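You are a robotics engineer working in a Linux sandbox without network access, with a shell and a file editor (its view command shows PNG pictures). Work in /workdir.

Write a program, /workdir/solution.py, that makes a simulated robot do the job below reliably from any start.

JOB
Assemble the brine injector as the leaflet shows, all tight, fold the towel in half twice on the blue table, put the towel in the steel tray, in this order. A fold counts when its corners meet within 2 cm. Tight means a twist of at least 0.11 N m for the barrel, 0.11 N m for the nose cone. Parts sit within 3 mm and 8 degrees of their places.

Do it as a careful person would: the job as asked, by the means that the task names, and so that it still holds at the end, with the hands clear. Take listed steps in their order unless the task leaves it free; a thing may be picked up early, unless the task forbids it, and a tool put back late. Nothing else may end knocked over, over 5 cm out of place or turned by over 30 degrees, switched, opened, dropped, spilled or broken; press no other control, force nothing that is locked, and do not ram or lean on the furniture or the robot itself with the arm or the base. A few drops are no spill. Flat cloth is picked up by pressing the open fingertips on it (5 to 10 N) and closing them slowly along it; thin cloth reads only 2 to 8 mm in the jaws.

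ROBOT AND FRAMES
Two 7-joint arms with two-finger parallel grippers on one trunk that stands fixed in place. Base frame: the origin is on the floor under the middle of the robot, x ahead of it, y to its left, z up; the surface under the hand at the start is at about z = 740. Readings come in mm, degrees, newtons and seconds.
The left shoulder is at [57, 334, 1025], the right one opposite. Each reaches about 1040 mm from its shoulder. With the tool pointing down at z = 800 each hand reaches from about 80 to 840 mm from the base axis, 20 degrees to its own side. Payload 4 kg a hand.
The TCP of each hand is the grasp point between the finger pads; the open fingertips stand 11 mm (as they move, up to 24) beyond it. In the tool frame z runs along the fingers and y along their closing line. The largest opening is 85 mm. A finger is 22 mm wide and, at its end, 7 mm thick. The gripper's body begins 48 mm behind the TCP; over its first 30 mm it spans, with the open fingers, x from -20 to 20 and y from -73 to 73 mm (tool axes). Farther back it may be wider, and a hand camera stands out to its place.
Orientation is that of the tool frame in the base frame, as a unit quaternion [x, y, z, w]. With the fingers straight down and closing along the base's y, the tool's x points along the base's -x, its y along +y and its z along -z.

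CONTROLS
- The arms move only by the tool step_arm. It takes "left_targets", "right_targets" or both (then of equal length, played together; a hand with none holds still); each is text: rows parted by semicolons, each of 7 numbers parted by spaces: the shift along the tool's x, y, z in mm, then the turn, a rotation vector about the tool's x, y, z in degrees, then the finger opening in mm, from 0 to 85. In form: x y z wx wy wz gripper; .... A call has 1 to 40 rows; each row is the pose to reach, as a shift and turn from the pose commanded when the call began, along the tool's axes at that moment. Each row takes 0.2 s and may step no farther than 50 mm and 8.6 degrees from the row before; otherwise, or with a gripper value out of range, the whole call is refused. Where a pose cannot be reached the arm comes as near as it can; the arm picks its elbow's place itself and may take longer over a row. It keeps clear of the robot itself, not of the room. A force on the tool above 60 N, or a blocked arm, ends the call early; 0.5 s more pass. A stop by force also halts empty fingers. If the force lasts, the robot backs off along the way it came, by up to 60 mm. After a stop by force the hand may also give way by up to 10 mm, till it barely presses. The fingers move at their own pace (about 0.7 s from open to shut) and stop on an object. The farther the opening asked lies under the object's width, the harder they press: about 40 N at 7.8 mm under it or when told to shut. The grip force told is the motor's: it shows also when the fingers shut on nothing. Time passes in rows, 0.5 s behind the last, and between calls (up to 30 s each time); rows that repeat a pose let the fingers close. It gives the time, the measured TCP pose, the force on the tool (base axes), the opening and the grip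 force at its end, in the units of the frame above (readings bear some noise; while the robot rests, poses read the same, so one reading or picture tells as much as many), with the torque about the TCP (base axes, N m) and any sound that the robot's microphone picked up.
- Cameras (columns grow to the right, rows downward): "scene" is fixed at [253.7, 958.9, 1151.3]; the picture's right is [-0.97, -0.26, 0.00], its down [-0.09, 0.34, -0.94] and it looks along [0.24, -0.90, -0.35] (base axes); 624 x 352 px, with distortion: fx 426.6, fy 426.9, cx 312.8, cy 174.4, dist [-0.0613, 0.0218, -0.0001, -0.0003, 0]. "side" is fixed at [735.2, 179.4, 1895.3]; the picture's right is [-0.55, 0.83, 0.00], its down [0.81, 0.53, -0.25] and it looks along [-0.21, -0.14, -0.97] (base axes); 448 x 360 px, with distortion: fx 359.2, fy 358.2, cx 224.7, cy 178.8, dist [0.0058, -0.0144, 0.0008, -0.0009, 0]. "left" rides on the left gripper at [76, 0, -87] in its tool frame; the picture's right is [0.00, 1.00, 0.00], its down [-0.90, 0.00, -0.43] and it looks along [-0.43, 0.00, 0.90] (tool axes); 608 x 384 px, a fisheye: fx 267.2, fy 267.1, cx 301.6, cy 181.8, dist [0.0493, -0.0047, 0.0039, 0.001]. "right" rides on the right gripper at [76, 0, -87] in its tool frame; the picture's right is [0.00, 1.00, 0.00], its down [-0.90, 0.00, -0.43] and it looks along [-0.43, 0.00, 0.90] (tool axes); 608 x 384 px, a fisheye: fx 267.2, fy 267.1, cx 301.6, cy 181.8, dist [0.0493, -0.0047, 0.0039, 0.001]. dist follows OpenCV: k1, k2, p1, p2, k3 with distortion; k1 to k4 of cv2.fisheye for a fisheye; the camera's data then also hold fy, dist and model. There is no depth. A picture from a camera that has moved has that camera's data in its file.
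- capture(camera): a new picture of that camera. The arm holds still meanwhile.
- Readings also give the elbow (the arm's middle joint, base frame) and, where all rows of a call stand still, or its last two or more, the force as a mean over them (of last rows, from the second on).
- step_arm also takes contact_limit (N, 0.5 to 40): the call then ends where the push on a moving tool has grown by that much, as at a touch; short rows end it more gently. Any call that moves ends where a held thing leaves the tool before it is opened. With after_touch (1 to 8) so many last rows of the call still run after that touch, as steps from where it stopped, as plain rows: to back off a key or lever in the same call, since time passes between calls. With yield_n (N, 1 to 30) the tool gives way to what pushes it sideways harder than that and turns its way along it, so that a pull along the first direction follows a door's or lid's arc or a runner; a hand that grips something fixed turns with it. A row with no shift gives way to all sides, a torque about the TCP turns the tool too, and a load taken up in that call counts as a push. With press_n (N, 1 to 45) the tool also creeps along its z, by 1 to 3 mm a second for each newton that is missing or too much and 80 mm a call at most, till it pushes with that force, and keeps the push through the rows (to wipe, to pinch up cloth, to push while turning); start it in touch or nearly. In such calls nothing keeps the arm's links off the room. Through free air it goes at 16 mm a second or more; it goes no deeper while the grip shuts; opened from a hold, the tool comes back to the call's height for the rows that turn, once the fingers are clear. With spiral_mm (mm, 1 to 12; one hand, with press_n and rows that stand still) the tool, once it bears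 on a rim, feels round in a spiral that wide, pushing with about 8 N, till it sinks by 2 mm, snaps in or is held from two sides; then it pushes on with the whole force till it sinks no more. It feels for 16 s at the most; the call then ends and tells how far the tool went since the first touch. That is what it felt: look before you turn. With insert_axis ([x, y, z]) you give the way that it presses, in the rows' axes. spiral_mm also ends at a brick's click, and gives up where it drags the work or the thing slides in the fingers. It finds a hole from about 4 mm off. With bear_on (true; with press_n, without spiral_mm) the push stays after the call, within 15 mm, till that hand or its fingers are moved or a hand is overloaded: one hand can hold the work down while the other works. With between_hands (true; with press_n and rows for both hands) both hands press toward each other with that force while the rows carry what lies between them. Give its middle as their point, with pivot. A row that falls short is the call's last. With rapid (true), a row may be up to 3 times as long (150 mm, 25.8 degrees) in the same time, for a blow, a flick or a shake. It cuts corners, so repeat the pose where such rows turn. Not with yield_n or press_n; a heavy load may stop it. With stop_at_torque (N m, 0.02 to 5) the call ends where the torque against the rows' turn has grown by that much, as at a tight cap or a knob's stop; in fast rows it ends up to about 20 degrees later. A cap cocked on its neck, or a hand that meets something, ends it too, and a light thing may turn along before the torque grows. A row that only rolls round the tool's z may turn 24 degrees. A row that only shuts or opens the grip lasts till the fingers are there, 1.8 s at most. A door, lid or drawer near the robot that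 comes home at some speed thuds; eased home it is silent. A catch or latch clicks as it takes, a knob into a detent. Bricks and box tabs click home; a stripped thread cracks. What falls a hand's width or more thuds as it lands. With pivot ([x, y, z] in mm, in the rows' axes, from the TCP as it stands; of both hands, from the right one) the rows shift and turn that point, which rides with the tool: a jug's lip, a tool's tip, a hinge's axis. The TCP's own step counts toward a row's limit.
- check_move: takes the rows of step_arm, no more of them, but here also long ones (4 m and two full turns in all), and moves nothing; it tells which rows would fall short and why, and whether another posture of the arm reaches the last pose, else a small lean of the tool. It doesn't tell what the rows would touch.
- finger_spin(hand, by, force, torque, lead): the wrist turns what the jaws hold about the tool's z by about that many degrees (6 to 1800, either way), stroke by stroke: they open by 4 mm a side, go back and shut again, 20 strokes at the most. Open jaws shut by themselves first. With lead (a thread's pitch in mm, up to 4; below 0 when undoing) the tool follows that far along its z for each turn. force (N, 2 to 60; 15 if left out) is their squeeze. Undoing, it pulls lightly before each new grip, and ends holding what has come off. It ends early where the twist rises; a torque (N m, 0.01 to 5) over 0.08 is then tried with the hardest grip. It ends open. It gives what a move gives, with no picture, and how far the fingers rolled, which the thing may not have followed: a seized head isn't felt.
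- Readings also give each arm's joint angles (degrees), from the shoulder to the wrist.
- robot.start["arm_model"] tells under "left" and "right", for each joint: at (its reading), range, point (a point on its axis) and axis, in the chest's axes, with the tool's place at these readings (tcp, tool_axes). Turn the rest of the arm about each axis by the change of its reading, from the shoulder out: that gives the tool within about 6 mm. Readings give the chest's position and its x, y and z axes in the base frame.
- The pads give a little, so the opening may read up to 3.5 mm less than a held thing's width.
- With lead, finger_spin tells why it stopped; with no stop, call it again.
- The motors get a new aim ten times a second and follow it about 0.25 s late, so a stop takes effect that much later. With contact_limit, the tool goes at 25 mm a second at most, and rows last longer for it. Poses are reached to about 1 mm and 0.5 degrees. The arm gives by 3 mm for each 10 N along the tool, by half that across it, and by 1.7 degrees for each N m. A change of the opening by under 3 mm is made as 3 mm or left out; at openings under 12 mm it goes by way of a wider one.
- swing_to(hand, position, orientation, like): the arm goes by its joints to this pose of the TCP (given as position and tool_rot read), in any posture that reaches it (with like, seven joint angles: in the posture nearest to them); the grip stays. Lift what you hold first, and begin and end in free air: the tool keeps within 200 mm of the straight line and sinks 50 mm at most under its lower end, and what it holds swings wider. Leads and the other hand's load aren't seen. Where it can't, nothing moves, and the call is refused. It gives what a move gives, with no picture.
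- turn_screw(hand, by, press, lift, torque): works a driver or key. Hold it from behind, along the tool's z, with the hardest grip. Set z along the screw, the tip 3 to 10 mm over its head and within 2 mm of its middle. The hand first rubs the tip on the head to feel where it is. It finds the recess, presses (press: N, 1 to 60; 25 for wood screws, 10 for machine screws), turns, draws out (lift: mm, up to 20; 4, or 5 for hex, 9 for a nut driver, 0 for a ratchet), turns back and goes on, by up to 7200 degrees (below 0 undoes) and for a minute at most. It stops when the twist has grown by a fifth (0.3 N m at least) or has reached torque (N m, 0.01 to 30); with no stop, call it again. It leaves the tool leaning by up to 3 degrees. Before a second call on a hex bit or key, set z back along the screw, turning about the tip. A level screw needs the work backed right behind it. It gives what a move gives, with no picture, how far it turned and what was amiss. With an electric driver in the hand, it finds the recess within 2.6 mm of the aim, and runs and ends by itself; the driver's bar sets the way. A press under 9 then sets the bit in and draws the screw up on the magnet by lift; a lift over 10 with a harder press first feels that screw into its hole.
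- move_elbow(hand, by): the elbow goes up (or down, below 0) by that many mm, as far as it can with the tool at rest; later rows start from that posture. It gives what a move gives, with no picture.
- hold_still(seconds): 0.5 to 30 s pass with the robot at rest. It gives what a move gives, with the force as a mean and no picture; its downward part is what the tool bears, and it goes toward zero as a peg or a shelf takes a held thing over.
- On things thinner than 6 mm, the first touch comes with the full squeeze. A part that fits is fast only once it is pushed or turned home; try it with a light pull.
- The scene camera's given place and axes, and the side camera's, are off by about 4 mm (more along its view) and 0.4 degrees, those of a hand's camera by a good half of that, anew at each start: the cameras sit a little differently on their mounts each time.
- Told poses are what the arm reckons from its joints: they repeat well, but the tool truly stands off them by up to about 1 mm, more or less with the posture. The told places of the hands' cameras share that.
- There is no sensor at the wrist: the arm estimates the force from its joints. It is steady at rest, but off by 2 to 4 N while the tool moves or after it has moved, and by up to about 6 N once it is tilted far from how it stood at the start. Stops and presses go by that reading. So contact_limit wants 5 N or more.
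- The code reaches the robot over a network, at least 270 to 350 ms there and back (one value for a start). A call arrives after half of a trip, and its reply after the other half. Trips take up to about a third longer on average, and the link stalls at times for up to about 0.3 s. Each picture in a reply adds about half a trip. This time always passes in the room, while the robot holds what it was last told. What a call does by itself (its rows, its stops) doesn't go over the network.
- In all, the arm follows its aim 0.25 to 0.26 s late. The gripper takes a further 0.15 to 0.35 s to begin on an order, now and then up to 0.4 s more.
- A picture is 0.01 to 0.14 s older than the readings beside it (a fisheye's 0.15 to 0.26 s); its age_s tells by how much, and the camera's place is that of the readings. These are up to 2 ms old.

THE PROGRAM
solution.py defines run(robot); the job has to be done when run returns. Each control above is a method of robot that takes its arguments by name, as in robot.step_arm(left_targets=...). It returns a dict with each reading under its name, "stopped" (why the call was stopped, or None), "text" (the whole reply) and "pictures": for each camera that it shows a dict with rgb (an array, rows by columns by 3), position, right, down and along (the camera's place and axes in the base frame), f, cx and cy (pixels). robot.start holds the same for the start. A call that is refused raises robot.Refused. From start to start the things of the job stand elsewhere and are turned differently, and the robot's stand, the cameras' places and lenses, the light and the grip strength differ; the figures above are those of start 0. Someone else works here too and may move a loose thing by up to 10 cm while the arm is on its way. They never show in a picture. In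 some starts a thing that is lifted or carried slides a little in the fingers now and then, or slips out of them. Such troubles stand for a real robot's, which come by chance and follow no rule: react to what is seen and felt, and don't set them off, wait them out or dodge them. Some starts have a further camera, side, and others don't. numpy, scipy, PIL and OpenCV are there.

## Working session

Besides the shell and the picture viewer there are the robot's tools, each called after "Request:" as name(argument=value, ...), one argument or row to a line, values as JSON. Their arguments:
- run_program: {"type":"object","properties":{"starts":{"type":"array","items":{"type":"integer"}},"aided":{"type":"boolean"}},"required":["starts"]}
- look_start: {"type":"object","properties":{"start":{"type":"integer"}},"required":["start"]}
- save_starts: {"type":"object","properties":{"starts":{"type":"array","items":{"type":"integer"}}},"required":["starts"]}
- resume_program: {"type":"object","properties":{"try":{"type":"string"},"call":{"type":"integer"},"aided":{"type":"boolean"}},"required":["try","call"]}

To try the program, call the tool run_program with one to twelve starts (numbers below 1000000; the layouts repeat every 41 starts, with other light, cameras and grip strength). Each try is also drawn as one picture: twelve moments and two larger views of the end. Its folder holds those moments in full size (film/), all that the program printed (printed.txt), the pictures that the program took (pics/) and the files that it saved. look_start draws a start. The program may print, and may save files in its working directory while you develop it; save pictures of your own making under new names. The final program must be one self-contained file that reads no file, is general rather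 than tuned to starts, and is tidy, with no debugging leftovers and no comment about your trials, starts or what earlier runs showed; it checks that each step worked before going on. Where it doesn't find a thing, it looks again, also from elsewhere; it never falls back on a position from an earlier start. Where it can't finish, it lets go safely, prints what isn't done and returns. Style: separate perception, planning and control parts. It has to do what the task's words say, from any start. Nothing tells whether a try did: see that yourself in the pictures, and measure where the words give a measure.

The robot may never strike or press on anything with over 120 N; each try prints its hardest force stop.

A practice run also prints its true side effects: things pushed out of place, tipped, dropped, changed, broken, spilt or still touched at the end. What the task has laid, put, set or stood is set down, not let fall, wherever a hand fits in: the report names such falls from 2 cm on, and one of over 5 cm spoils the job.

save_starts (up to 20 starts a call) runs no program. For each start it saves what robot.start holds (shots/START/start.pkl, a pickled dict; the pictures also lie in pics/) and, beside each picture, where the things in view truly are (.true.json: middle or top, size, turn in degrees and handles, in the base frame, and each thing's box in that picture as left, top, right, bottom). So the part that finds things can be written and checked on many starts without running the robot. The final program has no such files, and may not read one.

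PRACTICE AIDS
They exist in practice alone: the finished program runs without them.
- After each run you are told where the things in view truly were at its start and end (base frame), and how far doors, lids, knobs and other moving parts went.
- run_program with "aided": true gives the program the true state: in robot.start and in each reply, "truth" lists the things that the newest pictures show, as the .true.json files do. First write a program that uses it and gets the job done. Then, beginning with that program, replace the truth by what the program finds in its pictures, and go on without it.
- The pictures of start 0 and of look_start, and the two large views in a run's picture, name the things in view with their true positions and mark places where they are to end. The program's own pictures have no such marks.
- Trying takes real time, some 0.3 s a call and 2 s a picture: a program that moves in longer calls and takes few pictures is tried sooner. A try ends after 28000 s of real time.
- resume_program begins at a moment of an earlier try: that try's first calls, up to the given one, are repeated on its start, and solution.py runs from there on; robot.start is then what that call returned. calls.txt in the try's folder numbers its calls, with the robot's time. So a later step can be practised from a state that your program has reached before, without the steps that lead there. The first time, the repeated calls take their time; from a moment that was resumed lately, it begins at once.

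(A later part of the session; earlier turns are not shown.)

```bash
cd /workdir && cat src/h_plan.py src/h_plan2.py
```

```text
# ---------------------------------------------------------------------------
# Planning: room for the arms
# ---------------------------------------------------------------------------

@functools.lru_cache(maxsize=64)
def hand_balls(opening):
    """The hand as rows of (x, y, z, radius) in the tool frame."""
    half, tip = opening / 2, fingertip(opening)
    knuckle = np.linspace((16, -80), (half + 8, tip - 42), 4)
    coupler = np.linspace((half + 25, tip - 47), (57 + opening / 10, -68 - opening / 5), 3)
    side = np.concatenate([
        lattice((-11, -5.5, 0, 5.5, 11), (half, half + 6.8), [tip], [0]),
        lattice((-7.8, -2.6, 2.6, 7.8), [half + 3.4], tip - vec(4, 10, 17, 25, 33), [3.4]),
        lattice((-4, 4), [half + 7], tip - vec(11.5, 19, 27, 35), [5.5]),
        lattice((-6, 6), half + vec(9, 16, 25), [tip - 43], [8]),
        [(x, y, z, 6) for x in (-13, 0, 13) for y, z in knuckle],
        [(x, y, z, 9) for x in (-5, 5) for y, z in coupler],
        [(0, 10, -64, 16), (0, 24, -82, 21), (52, 27, -155, 22)]])
    middle = [(0, 0, -64, 16), (0, 0, -126, 43), (0, 0, -165, 42), (0, 0, -205, 48), (0, 0, -255, 48),
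              (0, 0, -309, 52), (82, 0, -99, 26), (55, 0, -112, 18), (52, 0, -155, 22)]
    return np.concatenate([side, side * [1, -1, 1, 1], middle])


def placed(balls, p, R):
    """The balls at each of several poses."""
    centres = balls[:, :3] @ R.transpose(0, 2, 1) + p[:, None]
    return np.concatenate([centres, np.broadcast_to(balls[:, 3:], centres.shape[:2] + (1,))], -1)


def placed_at(balls, poses):
    return placed(balls, np.array([pose.p for pose in poses]), np.array([pose.R for pose in poses]))


def link_balls(skeleton):
    """Upper arm and forearm as balls, for rows of (shoulder, elbow, wrist)."""
    shares = np.linspace(0.2, 1, 6)[:, None]
    centres = np.concatenate([skeleton[:, [i]] + shares * (skeleton[:, [i + 1]] - skeleton[:, [i]]) for i in (0, 1)], 1)
    return np.concatenate([centres, np.full(centres.shape[:2] + (1,), 58.0)], -1)


def gaps(balls, bodies, limit=50.0):
    """Each ball's distance from the nearest of the bodies, up to a limit."""
    x, y, z, radii = np.ascontiguousarray(balls.reshape(-1, 4).T)
    result, reach = np.full(len(radii), float(limit)), radii + limit
    for body in bodies:
        corners = body.pose @ body.shape.vertices
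        near = np.flatnonzero(z - reach < corners[:, 2].max())
        for values, low, high in zip((x, y), corners.min(0), corners.max(0)):
            near = near[np.abs(values[near] - (low + high) / 2) < (high - low) / 2 + reach[near]]
        if len(near):
            distances = body.distance(np.stack([x[near], y[near], z[near]], -1)) - radii[near]
            result[near] = np.minimum(result[near], distances)
    return result.reshape(balls.shape[:-1])


class Arm:
    """One arm as last read. Its load is a body in the tool frame; its mount corrects the camera's told pose.

    Rows count from its aim: the pose that it was sent to, in part corrected by where it got."""

    def __init__(self, start, name):
        self.name, self.kinematics = name, Kinematics(start, name)
        self.opening, self.load, self.mount = 85.0, None, Pose(np.zeros(3))
        self.bound_for = []
        self.read(start)
        self.aim = self.pose

    def read(self, reply):
        self.pose = Pose(reply[self.name + "_position"], Rotation.from_quat(reply[self.name + "_tool_rot"]).as_matrix())
        self.joints = np.array(reply[self.name + "_joint angles"], float)
        self.force = np.array(reply[self.name + "_ft_force"], float)
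        self.width = float(reply[self.name + "_gripper_width"])

    @contextlib.contextmanager
    def imagined(self, pose, joints, bound_for=()):
        """Let the arm count as standing elsewhere for a while."""
        real, self.pose, self.joints, self.bound_for = (self.pose, self.joints, self.bound_for), pose, joints, bound_for
        try:
            yield
        finally:
            self.pose, self.joints, self.bound_for = real

    def balls(self):
        """The hand and its load in the tool frame."""
        hand = hand_balls(self.width)
        if self.load is None:
            return hand
        points = self.load.pose @ self.load.shape.samples(14)
        return np.concatenate([hand, np.pad(points, ((0, 0), (0, 1)))])

    def bulk(self, poses, joints, opening):
        """The whole arm, coarsely, at each of these poses."""
        side = opening / 2
        hand = np.concatenate([hand_balls(opening)[-8:], lattice([0], (-1, 1), [0], [0]) * (side + 8) + (0, 0, 2, 22),
                               lattice([0], (-1, 1), [-72], [30]) * (1, 36 + side / 4, 1, 1),
                               lattice([0], (-1, 1), [-30], [28]) * (1, 16 + 0.8 * side, 1, 1)])
        return np.concatenate([placed_at(hand, poses), link_balls(self.kinematics.forward(joints)[2])], 1)

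    def claimed(self):
        """The room that the arm takes up where it is and where it is bound for."""
        return self.bulk(*zip((self.pose, self.joints), *self.bound_for), self.width).reshape(-1, 4)

    def sweep(self, start, end, step):
        """Tool positions, tool orientations and skeletons on the way through the joints between two (pose, joints)."""
        shares = spaced(0, 1, step / max(np.abs(end[1] - start[1]).max(), 16))[:, None]
        p, R, skeleton = self.kinematics.forward(start[1] + shares * (end[1] - start[1]))
        errors = [rotvec(R[i].T @ stop[0].R) for i, stop in ((0, start), (-1, end))]
        return (p + (1 - shares) * (start[0].p - p[0]) + shares * (end[0].p - p[-1]),
                R @ from_rotvec((1 - shares) * errors[0] + shares * errors[1]), skeleton)


def apart(balls, others):
    """For each row of both, the least distance between two sets of balls."""
    distances = np.linalg.norm(balls[:, :, None, :3] - others[:, None, :, :3], axis=-1)
    return (distances - balls[:, :, None, 3] - others[:, None, :, 3]).min((1, 2))


class Planner:
    """Finds postures and ways for the arms among the things that are known."""

    MARGIN = 28.0

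    def __init__(self, arms, things):
        self.arms, self.things = arms, things

    def obstacles(self, *ignoring):
        return [body for name, body in self.things.items() if name not in ("table top", *ignoring)]

    def room(self, arm, balls, *ignoring):
        """For each placing of the balls, their least distance from the things and from the other arm."""
        coarse = balls[:, (balls[0, :, 3] > 15) | (np.arange(balls.shape[1]) % 9 == 0)]
        return np.min([gaps(balls, self.obstacles(*ignoring)).min(-1),
                       *(apart(coarse, other.claimed()[None]) for other in self.arms if other is not arm)], axis=0)

    def hand_room(self, arm, balls):
        """The same for the hand, which also has to keep off the columns that bear the arms."""
        x, y, _ = arm.kinematics.shoulder
        column = lattice([x], (y, -y), (820, 920, 1020, 1120), [80])
        return np.minimum(self.room(arm, balls), apart(balls[:, ::9], column[None]))

    def postures(self, arm, poses):
        """For each pose the best posture whose links stay clear, and its cost."""
        joints, cost = arm.kinematics.postures(poses)
        cost = cost + np.abs(joints - arm.joints).max(-1) / 200
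        rows, order = np.arange(len(poses)), np.argsort(cost, axis=1)
        best, least = joints[rows, order[:, 0]], np.full(len(poses), np.inf)
        for rank in (0, 3, 6, 10, 15):
            pending = rows[np.isinf(least) & np.isfinite(cost[rows, order[:, rank]])]
            if len(pending):
                tried = joints[pending, order[pending, rank]]
                clear = self.room(arm, link_balls(arm.kinematics.forward(tried)[2])) > 15
                best[pending[clear]] = tried[clear]
                least[pending[clear]] = cost[pending[clear], order[pending[clear], rank]]
        return best, least

    def posture(self, arm, poses):
        """Joint angles for each of these neighbouring poses, all in one posture with the links clear, and its cost."""
        joints, cost = arm.kinematics.postures(poses)
        cost = np.where(np.abs(np.diff(joints, axis=0)).max((0, 2)) < 60, cost.max(0), np.inf)
        for best in np.argsort(cost)[[0, 3, 6, 10, 15]]:
            if np.isfinite(cost[best]) and gaps(link_balls(arm.kinematics.forward(joints[:, best])[2]), self.obstacles()).min() > 15:
                return joints[:, best], float(cost[best])
        return None, np.inf

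    def swing_is_clear(self, arm, start, end):
        """Whether the way through the joints between two (pose, joints) keeps the margin, bar at its ends."""
        p, R, skeleton = arm.sweep(start, end, 4)
        balls = placed(arm.balls(), p, R)
        room = np.minimum(self.hand_room(arm, balls), self.room(arm, link_balls(skeleton)))
        needed = np.full(len(room), self.MARGIN)
        for i in (0, -1):
            moved = np.linalg.norm(balls[..., :3] - balls[i, :, :3], axis=-1).max(1)
            needed = np.minimum(needed, room[i] - 2 + 0.15 * np.maximum(moved - 25, 0))
        return bool((room >= needed).all())

    def free_stops(self, arm, start, poses):
        """Those of the poses that lie in free air and that the arm can swing to in much the same posture."""
        options, cost = arm.kinematics.postures(poses)
        change = np.abs(options - start[1]).max(-1)
        rows, best = np.arange(len(poses)), (cost + change / 8).argmin(1)
        usable = np.isfinite(cost[rows, best]) & (change[rows, best] < 75) & (self.hand_room(arm, placed_at(arm.balls(), poses)) > 15)
        stops = [(poses[i], options[i, best[i]]) for i in rows[usable]]
        return [stop for stop in stops if self.swing_is_clear(arm, start, stop)]

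    def ways_out(self, arm, start):
        """Ways from a (pose, joints) up into free air, as lists of such stops."""
        pose, shoulder = start[0], arm.kinematics.shoulder
        inward = unit((shoulder - pose.p) * [1, 1, 0])
        ways = (Z, Z + 0.6 * inward, Z - pose.R[:, 2] / 2, Z + 1.5 * inward, *(Z + turn(Z, a) @ inward for a in (-55, 55)))
        stops = self.free_stops(arm, start, [pose.shifted(lift * way) for lift in (50, 110, 180, 260) for way in ways])
        found = [[start]] + [[start, stop] for stop in stops]
        hubs = [Pose(vec(x, share * shoulder[1], z), pose.R) for x, z in ((380, 1170), (480, 1100)) for share in (0.3, 1.2)]
        highest = max(found, key=lambda way: way[-1][0].p[2])
        return found + [highest + [hub] for hub in self.free_stops(arm, highest[-1], hubs)]

    def route(self, arm, goal, posture, detour=0):
        """Stops (pose, joints) that lead to the goal, or None. With a detour they pass that many times 100 mm higher."""
        start, end = (arm.pose, arm.joints), (goal, posture)
        if any(apart(arm.bulk([goal], [posture], arm.width), other.claimed()[None]) < 0 for other in self.arms if other is not arm):
            return None
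        if not detour and self.swing_is_clear(arm, start, end):
            return self.split(arm, start, end)

        def length(pair):
            lowest = min(way[-1][0].p[2] for way in pair) - min(arm.pose.p[2], goal.p[2])
            return (sum(40 + norm(b[0].p - a[0].p) for a, b in itertools.pairwise(pair[0] + pair[1][::-1]))
                    + 10 * max(100 * detour - lowest, 0) * (detour > 0))

        pairs = sorted(itertools.product(self.ways_out(arm, start), self.ways_out(arm, end)), key=length)
        for up, over in pairs[:40] + pairs[40::5] + pairs[-12:]:
            if self.swing_is_clear(arm, up[-1], over[-1]):
                return [stop for leg in itertools.pairwise(up + over[::-1]) for stop in self.split(arm, *leg)]
        return None

    def split(self, arm, start, end):
        """Stops along a swing, so that no piece strays far from its straight line."""
        joints = np.linspace(start[1], end[1], 9)
        p, R, _ = arm.kinematics.forward(joints)
        stray = np.linalg.norm(p - np.linspace(p[0], p[-1], 9), axis=1).max()
        if stray < 150 and p[:, 2].min() > min(p[0, 2], p[-1, 2]) - 35:
            return [end]
        middle = (Pose(p[4], R[4]), joints[4])
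        return self.split(arm, start, middle) + self.split(arm, middle, end)

    def rows_for(self, arm, stops):
        """The way through these stops as (pose, joints) a row apart, or None where elbow or wrist have to be led."""
        rows = []
        for start, end in itertools.pairwise([(arm.pose, arm.joints), *stops]):
            p, R, skeleton = arm.sweep(start, end, 2)
            flips = start[1][1] < 0 or start[1][5] * end[1][5] < 200 or skeleton[0, 1, 2] < arm.kinematics.shoulder[2]
            if flips or gaps(link_balls(skeleton[::3])[:, :-2], self.obstacles(), 60).min() < 60:
                return None
            poses = [Pose(*pair) for pair in zip(p, R)]
            progress = np.cumsum([0] + [max(a.gap(b) / vec(47, 8.2)) + 1e-6 for a, b in itertools.pairwise(poses)])
            for place in np.interp(spaced(0, progress[-1], 1)[1:], progress, np.arange(len(poses))):
                i = min(int(place), len(poses) - 2)
                rows.append((poses[i].towards(poses[i + 1], place - i), start[1] + place / (len(poses) - 1) * (end[1] - start[1])))
        return rows

    def rows_for_both(self, goals):
        """Rows that take both arms to their (pose, joints) at the same time, or None."""
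        tracks = {}
        for arm, goal in goals.items():
            stops = Planner([arm], self.things).route(arm, *goal)
            tracks[arm] = stops and self.rows_for(arm, stops)
        if not all(tracks.values()):
            return None
        for delays in ((0, 0), (0, 5), (5, 0), (0, 12), (12, 0)):
            rows = {arm: [(arm.pose, arm.joints)] * (1 + delay) + track for delay, (arm, track) in zip(delays, tracks.items())}
            rows = {arm: track + track[-1:] * (max(map(len, rows.values())) - len(track)) for arm, track in rows.items()}
            room = apart(*(arm.bulk(*zip(*track), arm.width) for arm, track in rows.items()))
            if room.min() > min(self.MARGIN, room[0] - 3, room[-1] - 3):
                return {arm: track[1:] for arm, track in rows.items()}
        return None

    def choices(self, arm, poses, costs=0.0, margin=15.0):
        """The cheapest few of these poses that the arm can take and that differ from each other, as (pose, joints)."""
        joints, cost = self.postures(arm, poses)
        room = self.hand_room(arm, placed_at(arm.balls(), poses))
        cost = np.where(room > margin, cost + costs + np.maximum(1 - room / 40, 0), np.inf)
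        chosen = []
        while len(chosen) < 4 and np.isfinite(cost.min()):
            chosen.append((poses[cost.argmin()], joints[cost.argmin()]))
            cost[[max(chosen[-1][0].gap(pose)) < 40 for pose in poses]] = np.inf
        return chosen


def viewpoint(target, distance, R, above=8.0):
    """The tool pose, turned as R, whose camera has the target so many degrees above the middle of its picture."""
< truncated lines 272-346 >
...ign * tilt for tilt in tilts for sign in (1, -1)}):
            R = down(*slant)
            for height, aside, depth in spots:
                tool = Pose(vec(0, grip.wing, height) - R @ vec(aside, 0, tip - depth), R)
                local = tool.inverse() @ line
                touched = local[(np.abs(local[:, 0]) < 10) & (local[:, 2] < tip - 1) & (local[:, 2] > tip - 35)]
                key = (grip, slant, *np.rint(tool.p @ R / min(1.5, (grip.high - grip.low) / 7)))
                if len(touched) < 7 or key in holds:
                    continue
                x, _, z = touched.mean(0)
                cost = (3 * shortfall(len(touched) / 2, 12) + shortfall(len(touched) / 2, 26) + (x / 8) ** 2
                        + 8 * shortfall(tip - local[np.abs(local[:, 0]) < 10, 2].min(), 6) + max(tip - z - 16, 0) / 4
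                        + abs(slant[1]) / 40 + grip.cost)
                backoff = np.clip(tip - (tool.inverse() @ part.shape.vertices)[:, 2].min() + 25, 45, 95)
                holds[key] = Hold(tool, grip.width, slant, backoff, cost)
        for key in [key for key in holds if key[0] is grip]:
            balls = placed_at(hand_balls(grip.width + 2), [holds[key].tool])[0]
            if (part.shape.distance(balls[:, :3]) - balls[:, 3] * np.where(balls[:, 3] > 5, 1.15, 1)).min() < 0.5:
                del holds[key]
    return list(holds.values())


def end_holds_of(part):
    """Holds from end to end, which are good only for putting a lying part elsewhere."""
    length, R = part.shape.height, down(0, 90) @ turn(Z, 90)
    return [Hold(Pose(part.shape.middle - R @ vec(aside, 0, fingertip(length) - depth), R), length, (), 55, 8 - depth / 2 + abs(aside) / 4)
            for aside in range(-8, 9, 2) for depth in (2, 4) if length < 72]


def presses_of(part):
    """The lowest edge of the shut fingers on a part's top. The needle goes between them, and they bear on its hub."""
    width, top = (7.0, 19.5) if part is NEEDLE else (0.0, part.shape.height)
    slants = [(down(0, tilt), tilt) for tilt in (0, 12, -12, 24, -24, 35, -35, 55, -55)]
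    return [Hold(Pose(top * Z - R @ vec(-11 * np.sign(R[2, 0]), 0, fingertip(width)), R), width, (0, tilt), 45, abs(tilt) / 12)
            for R, tilt in slants]


def likenesses(part, pose, either_way=True):
    """The poses in which a part looks the same; the first has its y level."""
    if part.wings:
        return [pose @ Pose(np.zeros(3), turn(Z, spin)) for spin in (0, 180)]
    poses = [pose] + [upended(part, pose)] * (part.either_way_up and either_way and not part.ends_known)
    return [one @ Pose(np.zeros(3), turn(Z, bearing(one.R[2]) + spin)) for one in poses for spin in range(0, 360, 15)]


class Station:
    """One end of a transfer: the poses a part may have there, and how far it is lifted from them."""

    def __init__(self, planner, arm, part, poses, lift=40.0, costs=0.0, caution=0.0):
        self.planner, self.arm, self.part, self.poses, self.lift, self.caution = planner, arm, part, poses, lift, caution
        self.costs = np.zeros(len(poses)) + costs
        self.p, self.R = np.array([pose.p for pose in poses]), np.array([pose.R for pose in poses])
        self.guesses = {}

    def guess(self, holds):
        """For each hold and pose a first guess of the cost, from the arm's reach and the table alone."""
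        fresh = {hold.slant: hold for hold in sorted(holds, key=lambda hold: -hold.cost) if hold.slant not in self.guesses}
        for slant, hold in fresh.items():
            tools = [pose @ hold.tool for pose in self.poses]
            spans = np.array([norm(t.p - self.arm.kinematics.hand * t.R[:, 2] - self.arm.kinematics.shoulder) for t in tools])
            usable = np.flatnonzero((spans < 760) & (self.R[:, 2] @ hold.tool.R[:, 2] < 0.3))
            cost = np.full(len(tools), np.inf)
            if len(usable):
                cost[usable] = np.minimum(self.arm.kinematics.postures([tools[i] for i in usable])[1].min(1), 8)
            self.guesses[slant] = cost + self.costs + self.skew(self.R @ hold.tool.R)
        lowest = [self.p[:, 2] + ((hold.tool @ hand_balls(hold.width)[:, :3]) @ self.R[:, 2].T - hand_balls(hold.width)[:, 3:]).min(0)
                  for hold in holds]
        return np.where(np.array(lowest) > TABLE_Z + 1, [self.guesses[hold.slant] for hold in holds], np.inf)

    @staticmethod
    def skew(R):
        """What it costs that the fingers don't close on a level line."""
        return (R[:, 2, 1] / 0.25) ** 2

    def crowding(self, opening, p, R, shifts):
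        """What it costs that the hand comes near things, at these poses and shifted from them."""
        balls = hand_balls(opening) + np.outer(hand_balls(opening)[:, 3] > 20, (0, 0, 0, 7))
        balls = np.concatenate([placed(balls, p + shift, R) for shift in shifts], 1)
        things = self.planner.things
        plate, forks = (Body(shape, things["stand"].pose) for shape in (PLATE, FORKS))
        others = [forks, *self.planner.obstacles("table", "board", "stand", "towel", self.part.name)]
        levels, others = (gaps(balls, bodies, enough + self.caution).min(1) - self.caution
                          for bodies, enough in (([things["board"], plate], 6), (others, 8)))
        levels = np.minimum(levels, gaps(balls, [things["table"]], 6).min(1))
        towel = gaps(balls, [things["towel"]], 10).min(1)
        cost = 2 * shortfall(levels, 6) + 4 * shortfall(others, 8) + np.minimum(1 - towel / 10, 2)
        return np.where((levels > 1) & (others > 1.2), cost, np.inf)

    def best(self, hold, guesses):
        """The cheapest access with this hold, or None."""
        rows = np.argsort(guesses)[:min(np.isfinite(guesses).sum(), 48)]
        p, R = self.p[rows] + self.R[rows] @ hold.tool.p, self.R[rows] @ hold.tool.R
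        cost = self.crowding(hold.width, p, R, [rise * Z for rise in (0, min(15, self.lift), self.lift / 2, self.lift)])
        rows, p, R, cost = (values[np.isfinite(cost)] for values in (rows, p, R, cost))
        if not len(rows):
            return None
        back = [-way * R[:, :, 2] for way in (0, 10, 22, hold.backoff)]
        openings = np.minimum(hold.width + vec(13, 6), 85)
        spread = np.array([self.crowding(opening, p, R, back) + extra for opening, extra in zip(openings, (0, 1.5))])
        cost = cost + spread.min(0) + self.skew(R)
        for i in np.argsort(cost + guesses[rows])[:4]:
            access = Access(hold, self.poses[rows[i]], openings[spread[:, i].argmin()], self.lift, cost[i] + self.costs[rows[i]])
            if np.isfinite(cost[i]):
                access.joints, strain = self.planner.posture(self.arm, [access.tool, access.back, access.over])
                if np.isfinite(strain):
                    return dataclasses.replace(access, cost=access.cost + strain)
        return None


def plan_transfer(holds, stations, patience=40):
    """The cheapest accesses to the stations that share one hold, or None."""
    guesses = [station.guess(holds) for station in stations]
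    bounds = np.array([hold.cost for hold in holds]) + sum(guess.min(1) for guess in guesses)
    best, least = None, np.inf
    for i in np.argsort(bounds):
        patience -= best is not None
        if bounds[i] >= least - 0.2 or not patience:
            break
        accesses = []
        for station, guess in zip(stations, guesses):
            if None not in accesses:
                accesses.append(station.best(holds[i], guess[i]))
        cost = np.inf if None in accesses else holds[i].cost + sum(access.cost for access in accesses)
        if cost < least:
            best, least = accesses, cost
    return best, least


def matched(part, old, new):
    """Of the poses in which the part looks as at the new one, that nearest to the old."""
    if part.wings:
        return min(likenesses(part, new), key=lambda pose: old.gap(pose)[1])
    axis = new.R[:, 2] * (np.sign(new.R[:, 2] @ old.R[:, 2]) if part.either_way_up or part.ends_known else 1)
    R = align(old.R[:, 2], axis) @ old.R
    return Pose(new @ part.shape.middle - R @ part.shape.middle, R)


def seat_pose(part, stand):
    return stand.pose @ Pose(vec(part.place, 0, part.seat))


def seat_station(planner, arm, part):
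    """The hand had best not look along the same line as its helper."""
    poses = likenesses(part, seat_pose(part, planner.things["stand"]).shifted(part.slide * Z), False)
    return Station(planner, arm, part, poses, part.depth + 35, [0.8 * pose.R[1, 0] ** 2 for pose in poses])


def threaded_by(part, pose, stand):
    """How far a part has got on to what takes it."""
    above = pose @ part.shape.middle - seat_pose(part, stand) @ part.shape.middle
    return max(part.entry - part.seat - above[2], 0) if norm(above[:2]) < 6 and above[2] > -4 else 0


def pick_station(planner, arm, part, pose):
    return Station(planner, arm, part, likenesses(part, pose), 40 + threaded_by(part, pose, planner.things["stand"]), 0, part.caution)


def plan_press(planner, arm, part, pose):
    """The access to a part that is to be pressed home from above, or None."""
    accesses, _ = plan_transfer(presses_of(part), [Station(planner, arm, part, likenesses(part, pose), 55 + 30 * (part is NEEDLE))])
    return accesses and accesses[0]


def plan_spin(planner, arm, part, pose):
    """The access from straight above to a part on its thread, or None. Leaning as it rises spares the arm's reach."""
    hold = min((hold for hold in holds_of(part) if hold.slant == (0, 0) and abs(hold.tool.p[0]) < 1), key=lambda hold: hold.cost)
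    lean = 7 * unit(np.cross(Z, arm.kinematics.shoulder - pose.p))
    accesses = [Access(hold, spun, hold.width + 16, 10, 0, lean=lean) for spun in likenesses(part, pose, False)]
    for access in accesses:
        access.joints, access.cost = planner.posture(arm, [access.tool, access.back, access.over])
    return min((access for access in accesses if access.joints is not None), key=lambda access: access.cost, default=None)


def free_spot(things, part):
    """A place on the table with room round it and in easy reach."""
    spots = things["stand"].pose @ lattice(range(-260, 61, 15), range(-230, 331, 15), [8])
    others = [body for name, body in things.items() if name not in ("table", "table top", part.name)]
    room = gaps(np.pad(spots, ((0, 0), (0, 1))), others, 150) - part.shape.extent
    rim = (TABLE_TOP.vertices.max(0) - np.abs(things["table top"].pose.inverse() @ spots))[:, :2].min(1) - part.shape.extent
    cost = 12 * shortfall(room, 65) + 12 * shortfall(rim, 55) + np.linalg.norm((spots - vec(490, 280, 0))[:, :2] / (90, 200), axis=1)
    return spots[cost.argmin()]


def rest_station(planner, arm, part):
    """Ways to set a part down in a free place, at what it costs the first arm to get it from there on to its seat."""
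    spot, seat, poses, costs = free_spot(planner.things, part), seat_station(planner, planner.arms[0], part), [], []
    lies = [(np.eye(3), 2.0 * (part.shape.height > 45))]
    lies += [(turn(Z, yaw) @ turn(Y, 90), 6.0 * part.wings) for yaw in range(0, 180 if part in (COLLAR, SPRING) else 360, 45)]
    for R, risk in lies:
        pick = pick_station(planner, seat.arm, part, resting(part, spot, R, TABLE_Z))
        poses += pick.poses
        costs += [risk + min(plan_transfer(holds_of(part), [pick, seat], 8)[1], 30)] * len(pick.poses)
    return Station(planner, arm, part, poses, costs=costs)


@dataclasses.dataclass
class Transfer:
    arm: Arm
    part: Part
    pick: Access
    place: Access
    kind: str  # "seat", "aside", or "push" with the fingers shut


def plan_push(planner, arm, part):
    """Pushing a part along with the shut fingers, out of a tight spot to where it can be taken, or None."""
    body, options = planner.things[part.name], []
    station, points = pick_station(planner, arm, part, body.pose), body.pose @ part.shape.samples(6)
    shut, floor = Hold(Pose(np.zeros(3)), 0.0, (), 70, 0), level_under(body.middle, planner.things)
    for angle, length in itertools.product(range(0, 360, 30), (25, 42, 65, 90)):
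        way = planner.things["stand"].pose.R @ heading(angle)
        track = np.pad(points + spaced(0, length, 6)[:, None, None] * way, ((0, 0), (0, 0), (0, 1)))
        rubbing = -gaps(track + (0, 0, 2, 0), planner.obstacles(part.name, "towel"), 0).min()
        behind = vec(*body.middle[:2], floor + 3.5) - (((body.middle - points) @ way).max() + 13) * way
        tools = [Pose(behind + aside * np.cross(Z, way), down(bearing(way) + yaw)) @ Pose(-fingertip(0) * Z)
                 for aside in range(-10, 11) for yaw in (90, 270)]
        shifts = [*np.outer((15, 40, 70), Z), *np.outer(spaced(0, length + 5, 7), way), (length + 5) * way + 40 * Z]
        costs = station.crowding(0.0, np.array([t.p for t in tools]), np.array([t.R for t in tools]), shifts)
        shift = length * way
        options += [(cost + rubbing + norm((t.p - behind)[:2]) / 5 + length / 20, t, shift) for cost, t in zip(costs, tools) if rubbing < 7]
    tried = []
    for cost, tool, shift in sorted(options, key=lambda option: option[0]):
        joints, _ = planner.posture(arm, [tool, tool.shifted(70 * Z), tool.shifted(shift)]) if cost < np.inf else (None, 0)
        if joints is not None and not any(shift is other for other in tried):
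            tried.append(shift)
            moved, hold = body.pose.shifted(shift), dataclasses.replace(shut, tool=body.pose.inverse() @ tool)
            if plan_transfer(holds_of(part) + end_holds_of(part), [pick_station(planner, arm, part, moved)], 1)[0]:
                return Transfer(arm, part, *(Access(hold, pose, 0.0, 70, cost, joints) for pose in (body.pose, moved)), "push")
    return None


def plan_step(planner, arm, part, loose, final):
    """The next transfer towards getting a part on to its seat (final) or just elsewhere, or None.

    It may be a detour by a free place, the removal of a loose neighbour that is in the way, or a push."""
    def pick(subject):
        return pick_station(planner, arm, subject, planner.things[subject.name].pose)

    def detour(subject):
        return plan_transfer(holds_of(subject) + end_holds_of(subject), [pick(subject), rest_station(planner, arm, subject)])

    def distance(other):
        return planner.things[other.name].distance(planner.things[part.name].pose @ part.shape.vertices).min()

    direct, cost = plan_transfer(holds_of(part), [pick(part), seat_station(planner, arm, part)]) if final else (None, np.inf)
    aside, total = detour(part) if cost > 9 else (None, np.inf)
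    if direct or aside:
        return Transfer(arm, part, *aside, "aside") if total + 2 < cost else Transfer(arm, part, *direct, "seat")
    for other in sorted((other for other in loose if other is not part and other.name in planner.things), key=distance):
        aside = distance(other) < 25 and detour(other)[0]
        if aside:
            return Transfer(arm, other, *aside, "aside")
    return plan_push(planner, arm, part)
```

```bash
cd /workdir && cat src/j_scout.py src/l_towel.py src/m_job.py src/c_things.py
```

```text
# ---------------------------------------------------------------------------
# Control: looking for things
# ---------------------------------------------------------------------------

class Scout:
    """Finds the things with the hands' cameras."""

    SEARCH_ORDER = (CAP, CONE, PISTON, COLLAR, GUARD, NEEDLE, PLUNGER, NOZZLE, BARREL, SPRING)

    def __init__(self, rig):
        self.rig, self.things = rig, rig.things
        self.doubted = []

    def overview(self):
        """Find the large things from high up; returns the views."""
        rig = self.rig
        views = [rig.view(arm, rig.robot.start["pictures"][arm.name]) for arm in rig.arms]
        table, _ = locate_table(views)

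        def over(y):
            places = lattice((-30, -80, -130, -200), (160, 180, 200), (-20, -30))
            return [Pose(table.p + (dx, y, 325), down(yaw, pitch)) for dx, yaw, pitch in places], np.arange(len(places)) / 12

        for left, right in ((330, -170), (130, -370), (450, -20)):
            with rig.avoiding(Body(Shape(Box((0, -600, 0), (340, 500, 265))), table)):
                rig.lead(rig.left, rig.choices(rig.left, *over(left)), 85, over(right))
            views += [rig.look(arm) for arm in rig.arms]
            for i, arm in enumerate(rig.arms if len(views) == 4 else ()):
                arm.mount = camera_mount(views[i::2], arm.width)
                for view in views[i::2]:
                    view.pose = view.pose @ arm.mount
            found = find_furniture(views)
            missing = [name for name, (_, score) in found.items() if score < 0.45]
            if not missing:
                self.things.update({name: body for name, (body, _) in found.items()})
                return views
        raise Failure(f"the {missing[0]} is not to be found")

    def survey(self):
        """Find everything that the job needs."""
        rig, things = self.rig, self.things
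        far = self.overview()
        table, middle = things["table top"].pose, things["stand"].pose @ vec(-10, 0, 35)
        with rig.avoiding(Body(Shape(Box((-340, -130, 0), (300, 615, 135))), table)):
            views = [self.look_down(table @ vec(x, 360, 0), 300) for x in (20, -130, -270)]
            for yaw in (230, 130):
                places = lattice((240, 265, 290), yaw + vec(-15, 0, 15), (-15, 0, 15))
                poses = [viewpoint(middle, distance, down(*angles)) for distance, *angles in places]
                views.append(self.look_from(rig.left, poses, places[:, 0] / 40))
        stand, _ = refine(things["stand"], views[-2:], (5, 5, 1.5, 0, 0, 2), reaches=(5, 3, 2, 1.5))
        things["stand"] = stand.at(stand.pose.shifted((TABLE_Z - stand.pose.p[2]) * Z))
        things["towel"] = find_towel(views + far[2:], things) or self.hunt_towel()
        for part in self.SEARCH_ORDER:
            body, score = search(part, views + far[2:3], things, self.doubt)
            if score > 0.7 * part.least_score:
                things[part.name] = body
        for part in self.SEARCH_ORDER:
            if part.name not in things:
                self.hunt(part, things["board"].middle)
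        self.note_pegs(things[PLUNGER.name].middle - things["board"].middle)

    def note_pegs(self, way):
        """The board's holders; it looks the same from both ends, but the plunger's lies this way."""
        pose = self.things["board"].pose
        self.things["pegs"] = Body(BOARD_PEGS, pose @ Pose(np.zeros(3), turn(Z, 180 * (pose.R[:, 0] @ way < 0))))

    def mind_board(self, view):
        """Look for the board anew if this view shows the bare table where it was."""
        pixels = view.project(self.things["board"].pose @ frame_points((-145, -50), (145, 50), 10, 12)[None])
        bare = sample(view.likeness("blue"), pixels)[(sample(np.float32(view.open_to_view), pixels) > 0.9) & view.shows(pixels)]
        if (bare > 0.7).sum() > max(4, len(bare) / 5):
            with contextlib.suppress(Failure):
                self.find_again("board", find_board)
                self.note_pegs(self.things["pegs"].pose.R[:, 0])
            return False
        return True

    def look_from(self, arm, poses, costs, opening=85):
        rig = self.rig
        rig.lead(arm, rig.choices(arm, poses, costs), opening, rig.aside(rig.other(arm), poses[costs.argmin()].p), stay=True)
        return rig.look(arm)

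    def look_down(self, spot, distance):
        """A view from above of the table round a spot."""
        places = lattice(distance + vec(0, 40, 80), (120, 150, 180, 210, 240), range(-50, 11, 10))
        poses = [viewpoint(vec(*spot[:2], TABLE_Z), far, down(*angles), 14) for far, *angles in places]
        costs = np.abs(places - (distance, 180, -10)) @ (1 / vec(60, 30, 20))
        return self.look_from(self.rig.left if spot[1] > -60 else self.rig.right, poses, costs)

    def close_look(self, arm, part, other_pose):
        """A near and open view of a part, that makes a good pair with one from another pose of the hand."""
        body = self.things[part.name]
        places = lattice((170, 210, 260), range(0, 360, 20), (0, -20, 20, -40, -60))
        poses = [viewpoint(body.middle, distance, down(*angles), 4) for distance, *angles in places]
        points = body.pose @ body.shape.samples(15)
        screens = [other for other in self.rig.planner.obstacles(part.name, "table", "board", "pegs")
                   if other.distance(body.middle[None])[0] < 120]
        costs = [6 * unseen(points[::max(1, len(points) // 12)], pose, screens) + other_pose.gap(pose)[1] / 60
                 + abs(angle_between(pose @ CAMERA.p - body.middle, other_pose @ CAMERA.p - body.middle) - 45) / 12 for pose in poses]
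        facing = np.abs(units(np.array([pose @ CAMERA.p for pose in poses]) - body.middle) @ body.axis)
        costs += places[:, 0] / 40 + 20 * self.doubt(body) * self.rig.chance.random(len(poses))
        return self.look_from(arm, poses, costs + 30 * (part.bore > 0) * shortfall(facing, 0.9), max(arm.opening, 25))

    def doubt(self, body):
        """What it counts against a match that closer looks there have shown no such part."""
        return 0.12 * sum(other.shape is body.shape and norm(other.middle - body.middle) < 20 for other in self.doubted)

    def confirm(self, part, views):
        """Set a part's pose by these views, the newest last; if they don't show it there, look for it. Tells which."""
        known = self.things[part.name]
        body, score = recognise(part, views, known.middle, self.things, 12)
        if body and not part.sheer:
            score = min(score, 1.3 * match([Evidence(views[-1], part, self.things)], body, (1.5,)))
        if body and score > part.least_score * max(1 - 2 * self.doubt(known), 0.5):
            self.things[part.name] = part.at(matched(part, known.pose, body.pose))
            return self.mind_board(views[-1])
        self.doubted.append(self.things.pop(part.name))
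        self.mind_board(views[-1])
        self.hunt(part, known.middle)
        return False

    def reconsider(self, part, arm):
        """Look again at a part that can't be got at where it seems to be; in the end, look for it elsewhere."""
        self.doubted.append(self.things[part.name])
        with contextlib.suppress(Blocked):
            if self.doubt(self.doubted[-1]) < 0.3:
                first = self.close_look(arm, part, arm.pose)
                self.confirm(part, [first, self.close_look(arm, part, arm.pose)])
                return
        del self.things[part.name]
        self.hunt(part, self.things["board"].middle)

    def round_of_views(self, spot, distance):
        """Views of the table, of a spot first and then of all the rest, the nearest first."""
        spots = self.things["table top"].pose @ lattice((-230, -20, 190), (-470, -160, 150, 460), [0])
        for place in [spot, *sorted(spots, key=lambda place: norm(place - spot))]:
            try:
                view = self.look_down(place, distance)
            except Trouble:
                continue
            yield view

    def hunt(self, part, spot):
        """Look for a part that is not where it was."""
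        def doubt(body):
            return self.doubt(body) + np.clip((norm((body.middle - spot)[:2]) - 120) / 1500, 0, 0.15)

        best, views = (None, 0.0), []
        for view in self.round_of_views(spot, 290):
            views = [*views[-1:], view]
            best = max(best, search(part, views, self.things, doubt), key=lambda found: found[1])
            if best[1] > part.least_score + 0.05:
                break
        if best[1] < 0.5 * part.least_score:
            raise Failure(f"the {part.name} is not to be found")
        self.things[part.name] = best[0]

    def hunt_towel(self):
        for view in self.round_of_views(self.things["table top"].pose @ vec(-200, 0, 0), 400):
            towel = find_towel([view], self.things)
            if towel:
                return towel
        raise Failure("the towel is not to be found")

    def find_again(self, name, finder):
        """Look where one of the large loose things is now."""
        for view in self.round_of_views(self.things[name].middle, 380):
            body, score = finder([view.without(self.things["leaflet"], self.things["stand"])])
            if score > 0.55:
                self.things[name] = body
                return
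        raise Failure(f"the {name} is not to be found")


# ---------------------------------------------------------------------------
# Control: the towel
# ---------------------------------------------------------------------------

class TowelWork:
    """Spreads, folds and stows the towel, all by one means: pinch it up, let it hang, and draw it out flat."""

    def __init__(self, rig, scout):
        self.rig, self.scout, self.floor = rig, scout, Floor(rig.things)
        self.spot, self.long = rig.things["towel"].pose.p, Y
        self.folds, self.spine, self.last, self.wary, self.setbacks, self.thickness = [], X, [], True, 0, 0.0
        self.side = 1  # whether the four corners lie to the left (1) or right (-1) of the way that the spine faces
        self.habit = 0  # how many times in a row the towel was stretched, or, below 0, shaken out

    def run(self):
        for attempt in self.rig.attempts():
            try:
                if self.advance(min(max(attempt - 6, 0) + 3 * self.setbacks, 8)):
                    return
            except Trouble as trouble:
                print(f"At the towel: {trouble}")
                self.setbacks += 1
                self.rig.let_go()
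            if self.setbacks > 12:
                break
        raise Failure("the towel could not be folded and stowed")

    def advance(self, variety):
        """Look at the towel and do what it needs next; tells whether nothing was left to do."""
        things = self.rig.things
        if len(self.folds) == 2:
            self.scout.find_again("tray", find_tray)
        outline = self.inspect()
        stowed = len(self.folds) == 2 and outline.share_in(things["tray"]) > 0.5
        if self.folds and not self.is_folded(outline, stowed):
            self.folds = []
        if len(self.folds) == 2 and outline.share_in(things["tray"]) > 0.97:
            return True
        if len(self.folds) == 2:
            options = stowings(things["tray"], outline, self.spine, self.side)
        elif self.folds:
            options = second_folds(self.floor, outline, self.spine, self.folds[0])
        else:
            options = (first_folds(self.floor, outline, self.spine * bool(self.last))
                       + stretchings(self.floor, outline, self.last, 5 * max(self.habit - 1, 0))
                       + shakings_out(self.floor, outline, self.last, 4 * max(-self.habit - 2, 0)))
        for option in options:
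            option.cost += variety * self.rig.chance.random()
        done = self.handle(options, outline)
        if done and done.folded:
            self.folds.append(done.folded)
        if done:
            self.habit = 0 if self.folds else max(self.habit, 0) + 1 if done.hang.neat else min(self.habit, 0) - 1
        return False

    def is_folded(self, outline, stowed):
        if stowed:
            return max(outline.rectangle(self.spine)[1:]) < max(self.folds[-1]) + 35
        return outline.fold_gap(self.spine, *self.folds[-1]) < (14.5, 19)[len(self.folds) - 1]

    def inspect(self):
        """The towel's outline, seen from above."""
        rig = self.rig
        for distance in (380 if self.folds else 460, 460, 500, 540):
            angles = lattice(range(0, 360, 15), (-10, 0, 10, -25))
            poses = [viewpoint(self.spot, distance, down(bearing(self.long) + 90 + yaw, pitch), 15) for yaw, pitch in angles]
            costs = np.abs(angles[:, 1] + 10) / 10 + np.abs(wrap(angles[:, 0], 90)) / 10 + np.abs(wrap(angles[:, 0], 180)) / 30
            rig.lead(rig.right, rig.choices(rig.right, poses, costs), 85, rig.aside(rig.left, self.spot))
            outline = Outline(rig.look(rig.right), rig.things, self.spot)
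            rig.things["towel"] = outline.body(45) if outline.area else self.scout.hunt_towel()
            shift, self.spot = norm(rig.things["towel"].pose.p - self.spot), rig.things["towel"].pose.p
            if outline.area and (shift < 90 or outline.free.mean() > 0.95):
                return outline
        raise Trouble("the towel is not to be seen in full")

    def handle(self, options, outline):
        """Carry out the best of these options; returns it if the cloth was held to the end."""
        rig = self.rig
        option, courses = self.approach(options)
        arms = [course.arm for course in courses]
        if self.wary and (outline.likeness_near(option.nips[-1].point, rig.look(arms[-1])) or 1) < 0.45:
            self.wary = False
            return None
        self.wary = True
        held = self.pinch(option, courses) and self.lay(option, courses)
        rig.follow({arm: [arm.pose @ Pose(-55 * Z)] for arm in arms}, step=12)
        self.setbacks = 0 if held else self.setbacks + 1
        if held:
            self.side = np.sign(np.cross(self.spine, front_of(option.nips))[2]) if option.folded else self.side
            self.spine, self.spot = option.way, vec(*option.end[:2], TABLE_Z) - (option.hang.drop - option.pinch.ahead) / 2 * option.way
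            self.long = self.spine if option.hang.drop > option.hang.span + 20 else np.cross(Z, self.spine)
            self.last = abreast(option.end + (option.pinch.ahead - 28) * option.way, option.way, option.hang.span, 0, len(arms))
        return option if held else None

    def approach(self, options):
        """Bring the hands over the nips of the best option whose whole course is in reach from there."""
        rig = self.rig
        for _ in range(4):
            option, courses = plan_handling(rig.planner, options)
            if courses is None:
                break
            with contextlib.suppress(Blocked):
                if self.hover(courses, option.pinch.sweep) and rig.in_reach({c.arm: [(pose, 20) for pose in c.way] for c in courses}):
                    return option, courses
            options = [other for other in options if other.nips is not option.nips or other.way @ option.way < 0.99]
        raise Trouble("the hands can't get at the towel")

    def hover(self, courses, opening):
        rig, arms = self.rig, [course.arm for course in courses]
        if len(courses) == 2:
            return rig.travel_both({c.arm: (c.poses[0], c.joints[0]) for c in courses}, dict.fromkeys(arms, opening))
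        stops, idle = list(zip(courses[0].way, courses[0].joints)), rig.other(arms[0])
        nearest = max((pose.p for pose in courses[0].way), key=lambda point: idle.kinematics.outward * point[1])
        rig.lead(arms[0], stops[:1], opening, rig.aside(idle, nearest), stops[::3])
        return True

    def pinch(self, option, courses):
        """Gather the cloth up between the fingers and lift it a little. If the hold is no good, smooth it out again."""
        rig, pinch = self.rig, option.pinch
        creeps = {course.arm: pinch.creep * nip.outward for course, nip in zip(courses, option.nips)}
        rig.follow({c.arm: [c.poses[1].shifted((fingertip(pinch.sweep) - 13) * Z)] for c in courses}, step=15, rest=0)
        for wait in (8, 2, 2):
            start = min(pinch.sweep, *(arm.width + 1 for arm in creeps))
            widths = [start] * wait + [*np.linspace(start, 0, round(start / pinch.pace) + 1), 0]
            if not rig.play({arm: [(arm.aim.shifted((start - width) / pinch.sweep * creep), width) for width in widths]
                             for arm, creep in creeps.items()}, press_n=10 if self.setbacks else pinch.press):
                break
        pressed = {arm: arm.pose for arm in creeps}
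        if self.draw(courses, slice(2, 3), 12) and (pinch is not FOLDS[1] or self.holds_evenly(option, list(creeps))):
            self.thickness = self.thickness if self.folds else min(arm.width for arm in creeps)
            return True
        rig.follow({arm: [pose.shifted(HOVER * Z)] for arm, pose in pressed.items()}, step=10, rest=0)
        self.smooth({arm: -creep for arm, creep in creeps.items()}, pinch.sweep)
        return False

    def holds_evenly(self, option, arms):
        """Whether both hands have shut on the folded towel, and its four corners are equally far from them."""
        inner, outer = sorted(arms, key=lambda arm: -arm.pose.p @ self.spine)
        view, foot, front = self.rig.look(outer), outer.pose @ (fingertip(0) * Z), front_of(option.nips)
        reaches = [overhangs(view, foot, way, unit((inner.pose.p - outer.pose.p) * [1, 1, 0])) for way in (front, -front)]
        return max(inner.width, outer.width) < 9 + self.setbacks and np.ptp(reaches) < 11 + 2 * self.setbacks

    def smooth(self, shifts, sweep):
        """Set the fingertips down on the cloth and open them along it, while each hand makes its shift."""
        widths = [0] * 6 + list(np.linspace(0, sweep, round(sweep / 5) + 1))
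        self.rig.play({arm: [(arm.aim.shifted((fingertip(width) - fingertip(0) - HOVER + 1) * Z + width / sweep * shift), width)
                             for width in widths] for arm, shift in shifts.items()}, press_n=5)

    def lay(self, option, courses):
        """Let the cloth hang, draw it out and open the fingers; tells whether they held it to the end."""
        rig, arms = self.rig, [course.arm for course in courses]
        held = not option.hang.slack or self.draw(courses, slice(3, 4), 25) and self.tauten(option, courses)
        held = held and self.draw(courses, slice(3, 5), 25) and self.draw(courses, slice(5, 8), 18)
        held = held and (not option.pinch.smooths or self.draw(courses, slice(8, -1), 9))
        if not held:
            self.last = []
            if len(arms) == 2:
                rig.follow({course.arm: [course.poses[-2].shifted(25 * Z)] for course in courses}, step=20, contact_limit=12)
            rig.follow({arm: [arm.pose.shifted(min(TABLE_Z + 45 - arm.pose.p[2], 0) * Z)] for arm in arms}, step=20, contact_limit=8)
        if held and option.pinch.smooths:
            self.smooth(dict.fromkeys(arms, option.pinch.stroke * option.way), option.pinch.sweep)
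        else:
            rig.play({arm: [(arm.aim, width) for width in (16, 32)] for arm in arms})
        return held

    def tauten(self, option, courses):
        """Move the hands apart till the cloth is taut between them, and fit the rest of their courses to that span."""
        def line():
            first, second = (course.arm.pose @ (fingertip(0) * Z) for course in courses)
            return second - first

        shift = (WIDEST - norm(line())) / 2 * unit(line() * [1, 1, 0])
        self.rig.follow({c.arm: [c.arm.aim.shifted(sign * shift)] for c, sign in zip(courses, (-1, 1))}, step=4, rest=0, contact_limit=6)
        option.hang = Hang.by_corners(norm(line()) - 6)
        for course, nips in zip(courses, zip(*option.stages())):
            course.poses[3:-1] = [nip.tool(*course.stance) for nip in nips[3:]]
        return min(course.arm.width for course in courses) > 0.9

    def draw(self, courses, stages, step):
        """Run through some stages; tells whether each hand got there with the cloth, and with more than one layer of a folded one."""
        self.rig.follow({course.arm: course.poses[stages] for course in courses}, step=step)
        arrived = all(norm(course.arm.pose.p - course.poses[stages][-1].p) < 22 for course in courses)
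        return arrived and min(course.arm.width for course in courses) > (1.25 * self.thickness if self.folds else 0.9)


# ---------------------------------------------------------------------------
# The job
# ---------------------------------------------------------------------------

def run(robot):
    rig = Rig(robot)
    scout = Scout(rig)
    undone = ["assemble the injector", "fold the towel twice and put it in the tray"]
    try:
        scout.survey()
        Assembly(rig, scout).run()
        undone.pop(0)
        with rig.avoiding(Body(ROUND_INJECTOR, rig.things["stand"].pose)):
            TowelWork(rig, scout).run()
        print("The injector is assembled, and the folded towel lies in the tray.")
    except Exception as failure:
        print(f"Not done: {'; '.join(undone)} ({failure}).")
    rig.let_go()


# ---------------------------------------------------------------------------
# The hand and the things of the job. Parts are given upright, as assembled, with z = 0 at their lower end.
# ---------------------------------------------------------------------------

TABLE_Z = 740.0
CAMERA = Pose(vec(76, 0, -87), turn(Y, -25.73) @ turn(Z, 90))


def fingertip(opening):
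    """How far the fingertips stand beyond the TCP."""
    return math.sqrt(57.15 ** 2 - (opening / 2 - 5.4) ** 2) - 32.5


def hand_shape(opening):
    """The parts of a hand that can hide things from a camera."""
    half, tip = opening / 2, fingertip(opening)
    sides = [box for s in (-1, 1) for box in (
        Box((-11.5, s * half, tip - 38), (11.5, s * (half + 7.5), tip + 0.5)),
        Box((-9.5, s * half, tip - 38), (9.5, s * (half + 13), tip - 6)),
        Box((-19, s * half, tip - 62), (19, s * (half + 34), tip - 35)))]
    return Shape(*sides, Box((-20, -45, -100), (20, 45, -47)), Lathe((45, -310), (40, -100)),
                 Box((62, -20, -118), (100, 20, -92)))


def on_table(x, y, yaw=0.0):
    return Pose(vec(x, y, TABLE_Z), turn(Z, yaw))


TABLE = Body(Shape(Box((-1500, -1500, -200), (1500, 1500, 0))), on_table(0, 0))
TABLE_TOP = Shape(Box((-350, -625, -1), (350, 625, 0)))
PLATE = Shape(Box((-70, -55, 0), (40, 55, 12)))
FORKS = Shape(*(Box((8.6 * i, 22 * j, 12), (16.1 * i, 42 * j, 82.5)) for i in (-1, 1) for j in (-1, 1)),
              *(Box((-8.6, 29 * j, 12), (8.6, 42 * j, 22)) for j in (-1, 1)), Lathe((3.2, 12), (3.2, 20), at=(-52, 0)))
STAND = Shape(*PLATE.pieces, *FORKS.pieces)
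ROUND_INJECTOR = Shape(Lathe((32, 0), (32, 185), (20, 250)))
BOARD = Shape(Box((-155, -60, 0), (155, 60, 10)))
BOARD_PEGS = Shape(*(Lathe((2.8, 10), (2.8, top), at=at) for at, top in (((0, -33), 19), ((0, 33), 31), ((-60, 33), 23))),
                   *(Box((125 + 9 * s, -28, 10), (125 + 14 * s, 28, 18)) for s in (-1, 1)))
TRAY = Shape(Box((-127, -107, 0), (127, 107, 4)), *(Box((123 * s, -107, 0), (127 * s, 107, 25)) for s in (-1, 1)),
             *(Box((-127, 103 * s, 0), (127, 107 * s, 25)) for s in (-1, 1)))
LEAFLET_LEAN = turn(Y, -63)
LEAFLET = Shape(Box((0, -212, -4), (298, 212, 2)))
LEAFLET_FOOT = Shape(Box((0, -212, 0), (200, 212, 3)))


@dataclasses.dataclass(frozen=True)
class Grip:
    """A stretch along a part's z that the pads may hold."""

    low: float
    high: float
    width: float
    azimuths: tuple = (0,)  # of the closing line, from the part's y
    wing: float = 0.0  # how far out along the part's y it lies
    cost: float = 0.0


@dataclasses.dataclass(eq=False)
class Part:
    name: str
    colour: str
    pieces: tuple
    grips: tuple
    seat: float  # height of its lower end over the table, once assembled
    entry: float  # the same, where it first meets what takes it
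    bearer: str  # the thing that takes it
    joint: str = "loose"  # or "push", "screw"
    place: float = 0.0  # along the stand's x
    slide: float = 0.0  # the last of its way, where no hand fits in
    bore: float = 0.0  # radius of a blind hole in the lower end
    either_way_up: bool = False  # as far as can be seen
    ends_known: bool = False  # set once it has been felt which end is which
    caution: float = 0.0  # extra room for the fingers, once they have met something beside it
    probes: tuple = ()  # where to try it, along the stand's x and y, if it catches; others feel round in a spiral
    wings: bool = False  # it has a side, along its y, that has to line up with the forks
    holder: tuple = ()  # where the drying board has a holder for it
    least_score: float = 0.42  # of a match that counts as seeing it
    sheer: bool = False  # one sees through it, so that a single view says little

    def __post_init__(self):
        self.shape = Shape(*self.pieces)
        self.depth = self.entry - self.seat - self.slide

    def at(self, pose, play=(0,) * 6, frame=None):
        return Body(self.shape, pose, play, frame, self.colour)


PLUNGER = Part("plunger", "black", (Box((-8, -28, 0), (8, 28, 16)), Lathe((4, 16), (4, 119), colour="steel")),
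               (Grip(70, 119, 8, tuple(range(0, 360, 30))),), 12, 83, "stand", wings=True, holder=(125, 0), least_score=0.27,
               probes=tuple((0, side * shift) for shift in (0.9, 1.8, 2.7) for side in (-1, 1)))
COLLAR = Part("dose collar", "purple", (Lathe((10.5, 0), (10.5, 14)),),
              (Grip(0, 14, 21),), 28, 131, "plunger", slide=26, either_way_up=True)
SPRING = Part("return spring", "steel", (Lathe((6.3, 0), (6.3, 28)),),
              (Grip(0, 28, 13.5),), 42, 131, "plunger", slide=5, either_way_up=True, least_score=0.3, sheer=True,
              probes=tuple(reach * heading(angle)[:2] for reach in (1.6, 3) for angle in (90, 270, 30, 210, 150, 330)))
CAP = Part("winged cap", "red", (Lathe((18, 0), (18, 7)), Lathe((13.3, 7), (13.3, 15)),
                                 Box((-7.5, 18, 0), (7.5, 40, 15)), Box((-7.5, -18, 0), (7.5, -40, 15))),
           (Grip(0, 7, 36, (60, 90, 120, 240, 270, 300)), *(Grip(0, 15, 15, (90, 270), wing, 4) for wing in (31, -31)),
            Grip(0, 15, 80, (0, 180), cost=12)), 70, 131, "plunger", wings=True)
PISTON = Part("piston", "yellow", (Lathe((13, 0), (13, 16.5), (10, 19)),),
              (Grip(0, 16.5, 26),), 119, 131, "plunger", "push", bore=4)
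BARREL = Part("barrel", "steel", (Lathe((16.5, 0), (16.5, 80)),),
              (Grip(0, 80, 33),), 77, 138, "piston", "screw", either_way_up=True, least_score=0.18)
CONE = Part("nose cone", "green", (Lathe((20.5, 0), (20.5, 15.5), (4.5, 23)), Lathe((3.6, 23), (3.6, 32))),
            (Grip(0, 15.5, 41),), 145, 157, "barrel", "screw")
NEEDLE = Part("needle", "brass", (Lathe((7, 0), (7, 17.5), (3, 20)), Lathe((1.9, 20), (1.9, 62), colour="steel")),
              (Grip(0, 17.5, 14),), 168, 177, "nose cone", "push", holder=(60, -33))
GUARD = Part("needle guard", "orange", (Lathe((7, 0), (7, 51.5), (6, 53)),),
             (Grip(0, 51.5, 14),), 183, 231, "needle", "push", bore=4)
NOZZLE = Part("wide nozzle", "black", (Lathe((7.5, 0), (7.5, 20)), Lathe((3.5, 20), (3.5, 40))),
              (Grip(0, 20, 15), Grip(23, 40, 7, cost=4)), 12, 20, "stand", "push", place=-52)
PARTS = (PLUNGER, COLLAR, SPRING, CAP, PISTON, BARREL, CONE, NEEDLE, GUARD, NOZZLE)
PART_NAMED = {part.name: part for part in PARTS}
```

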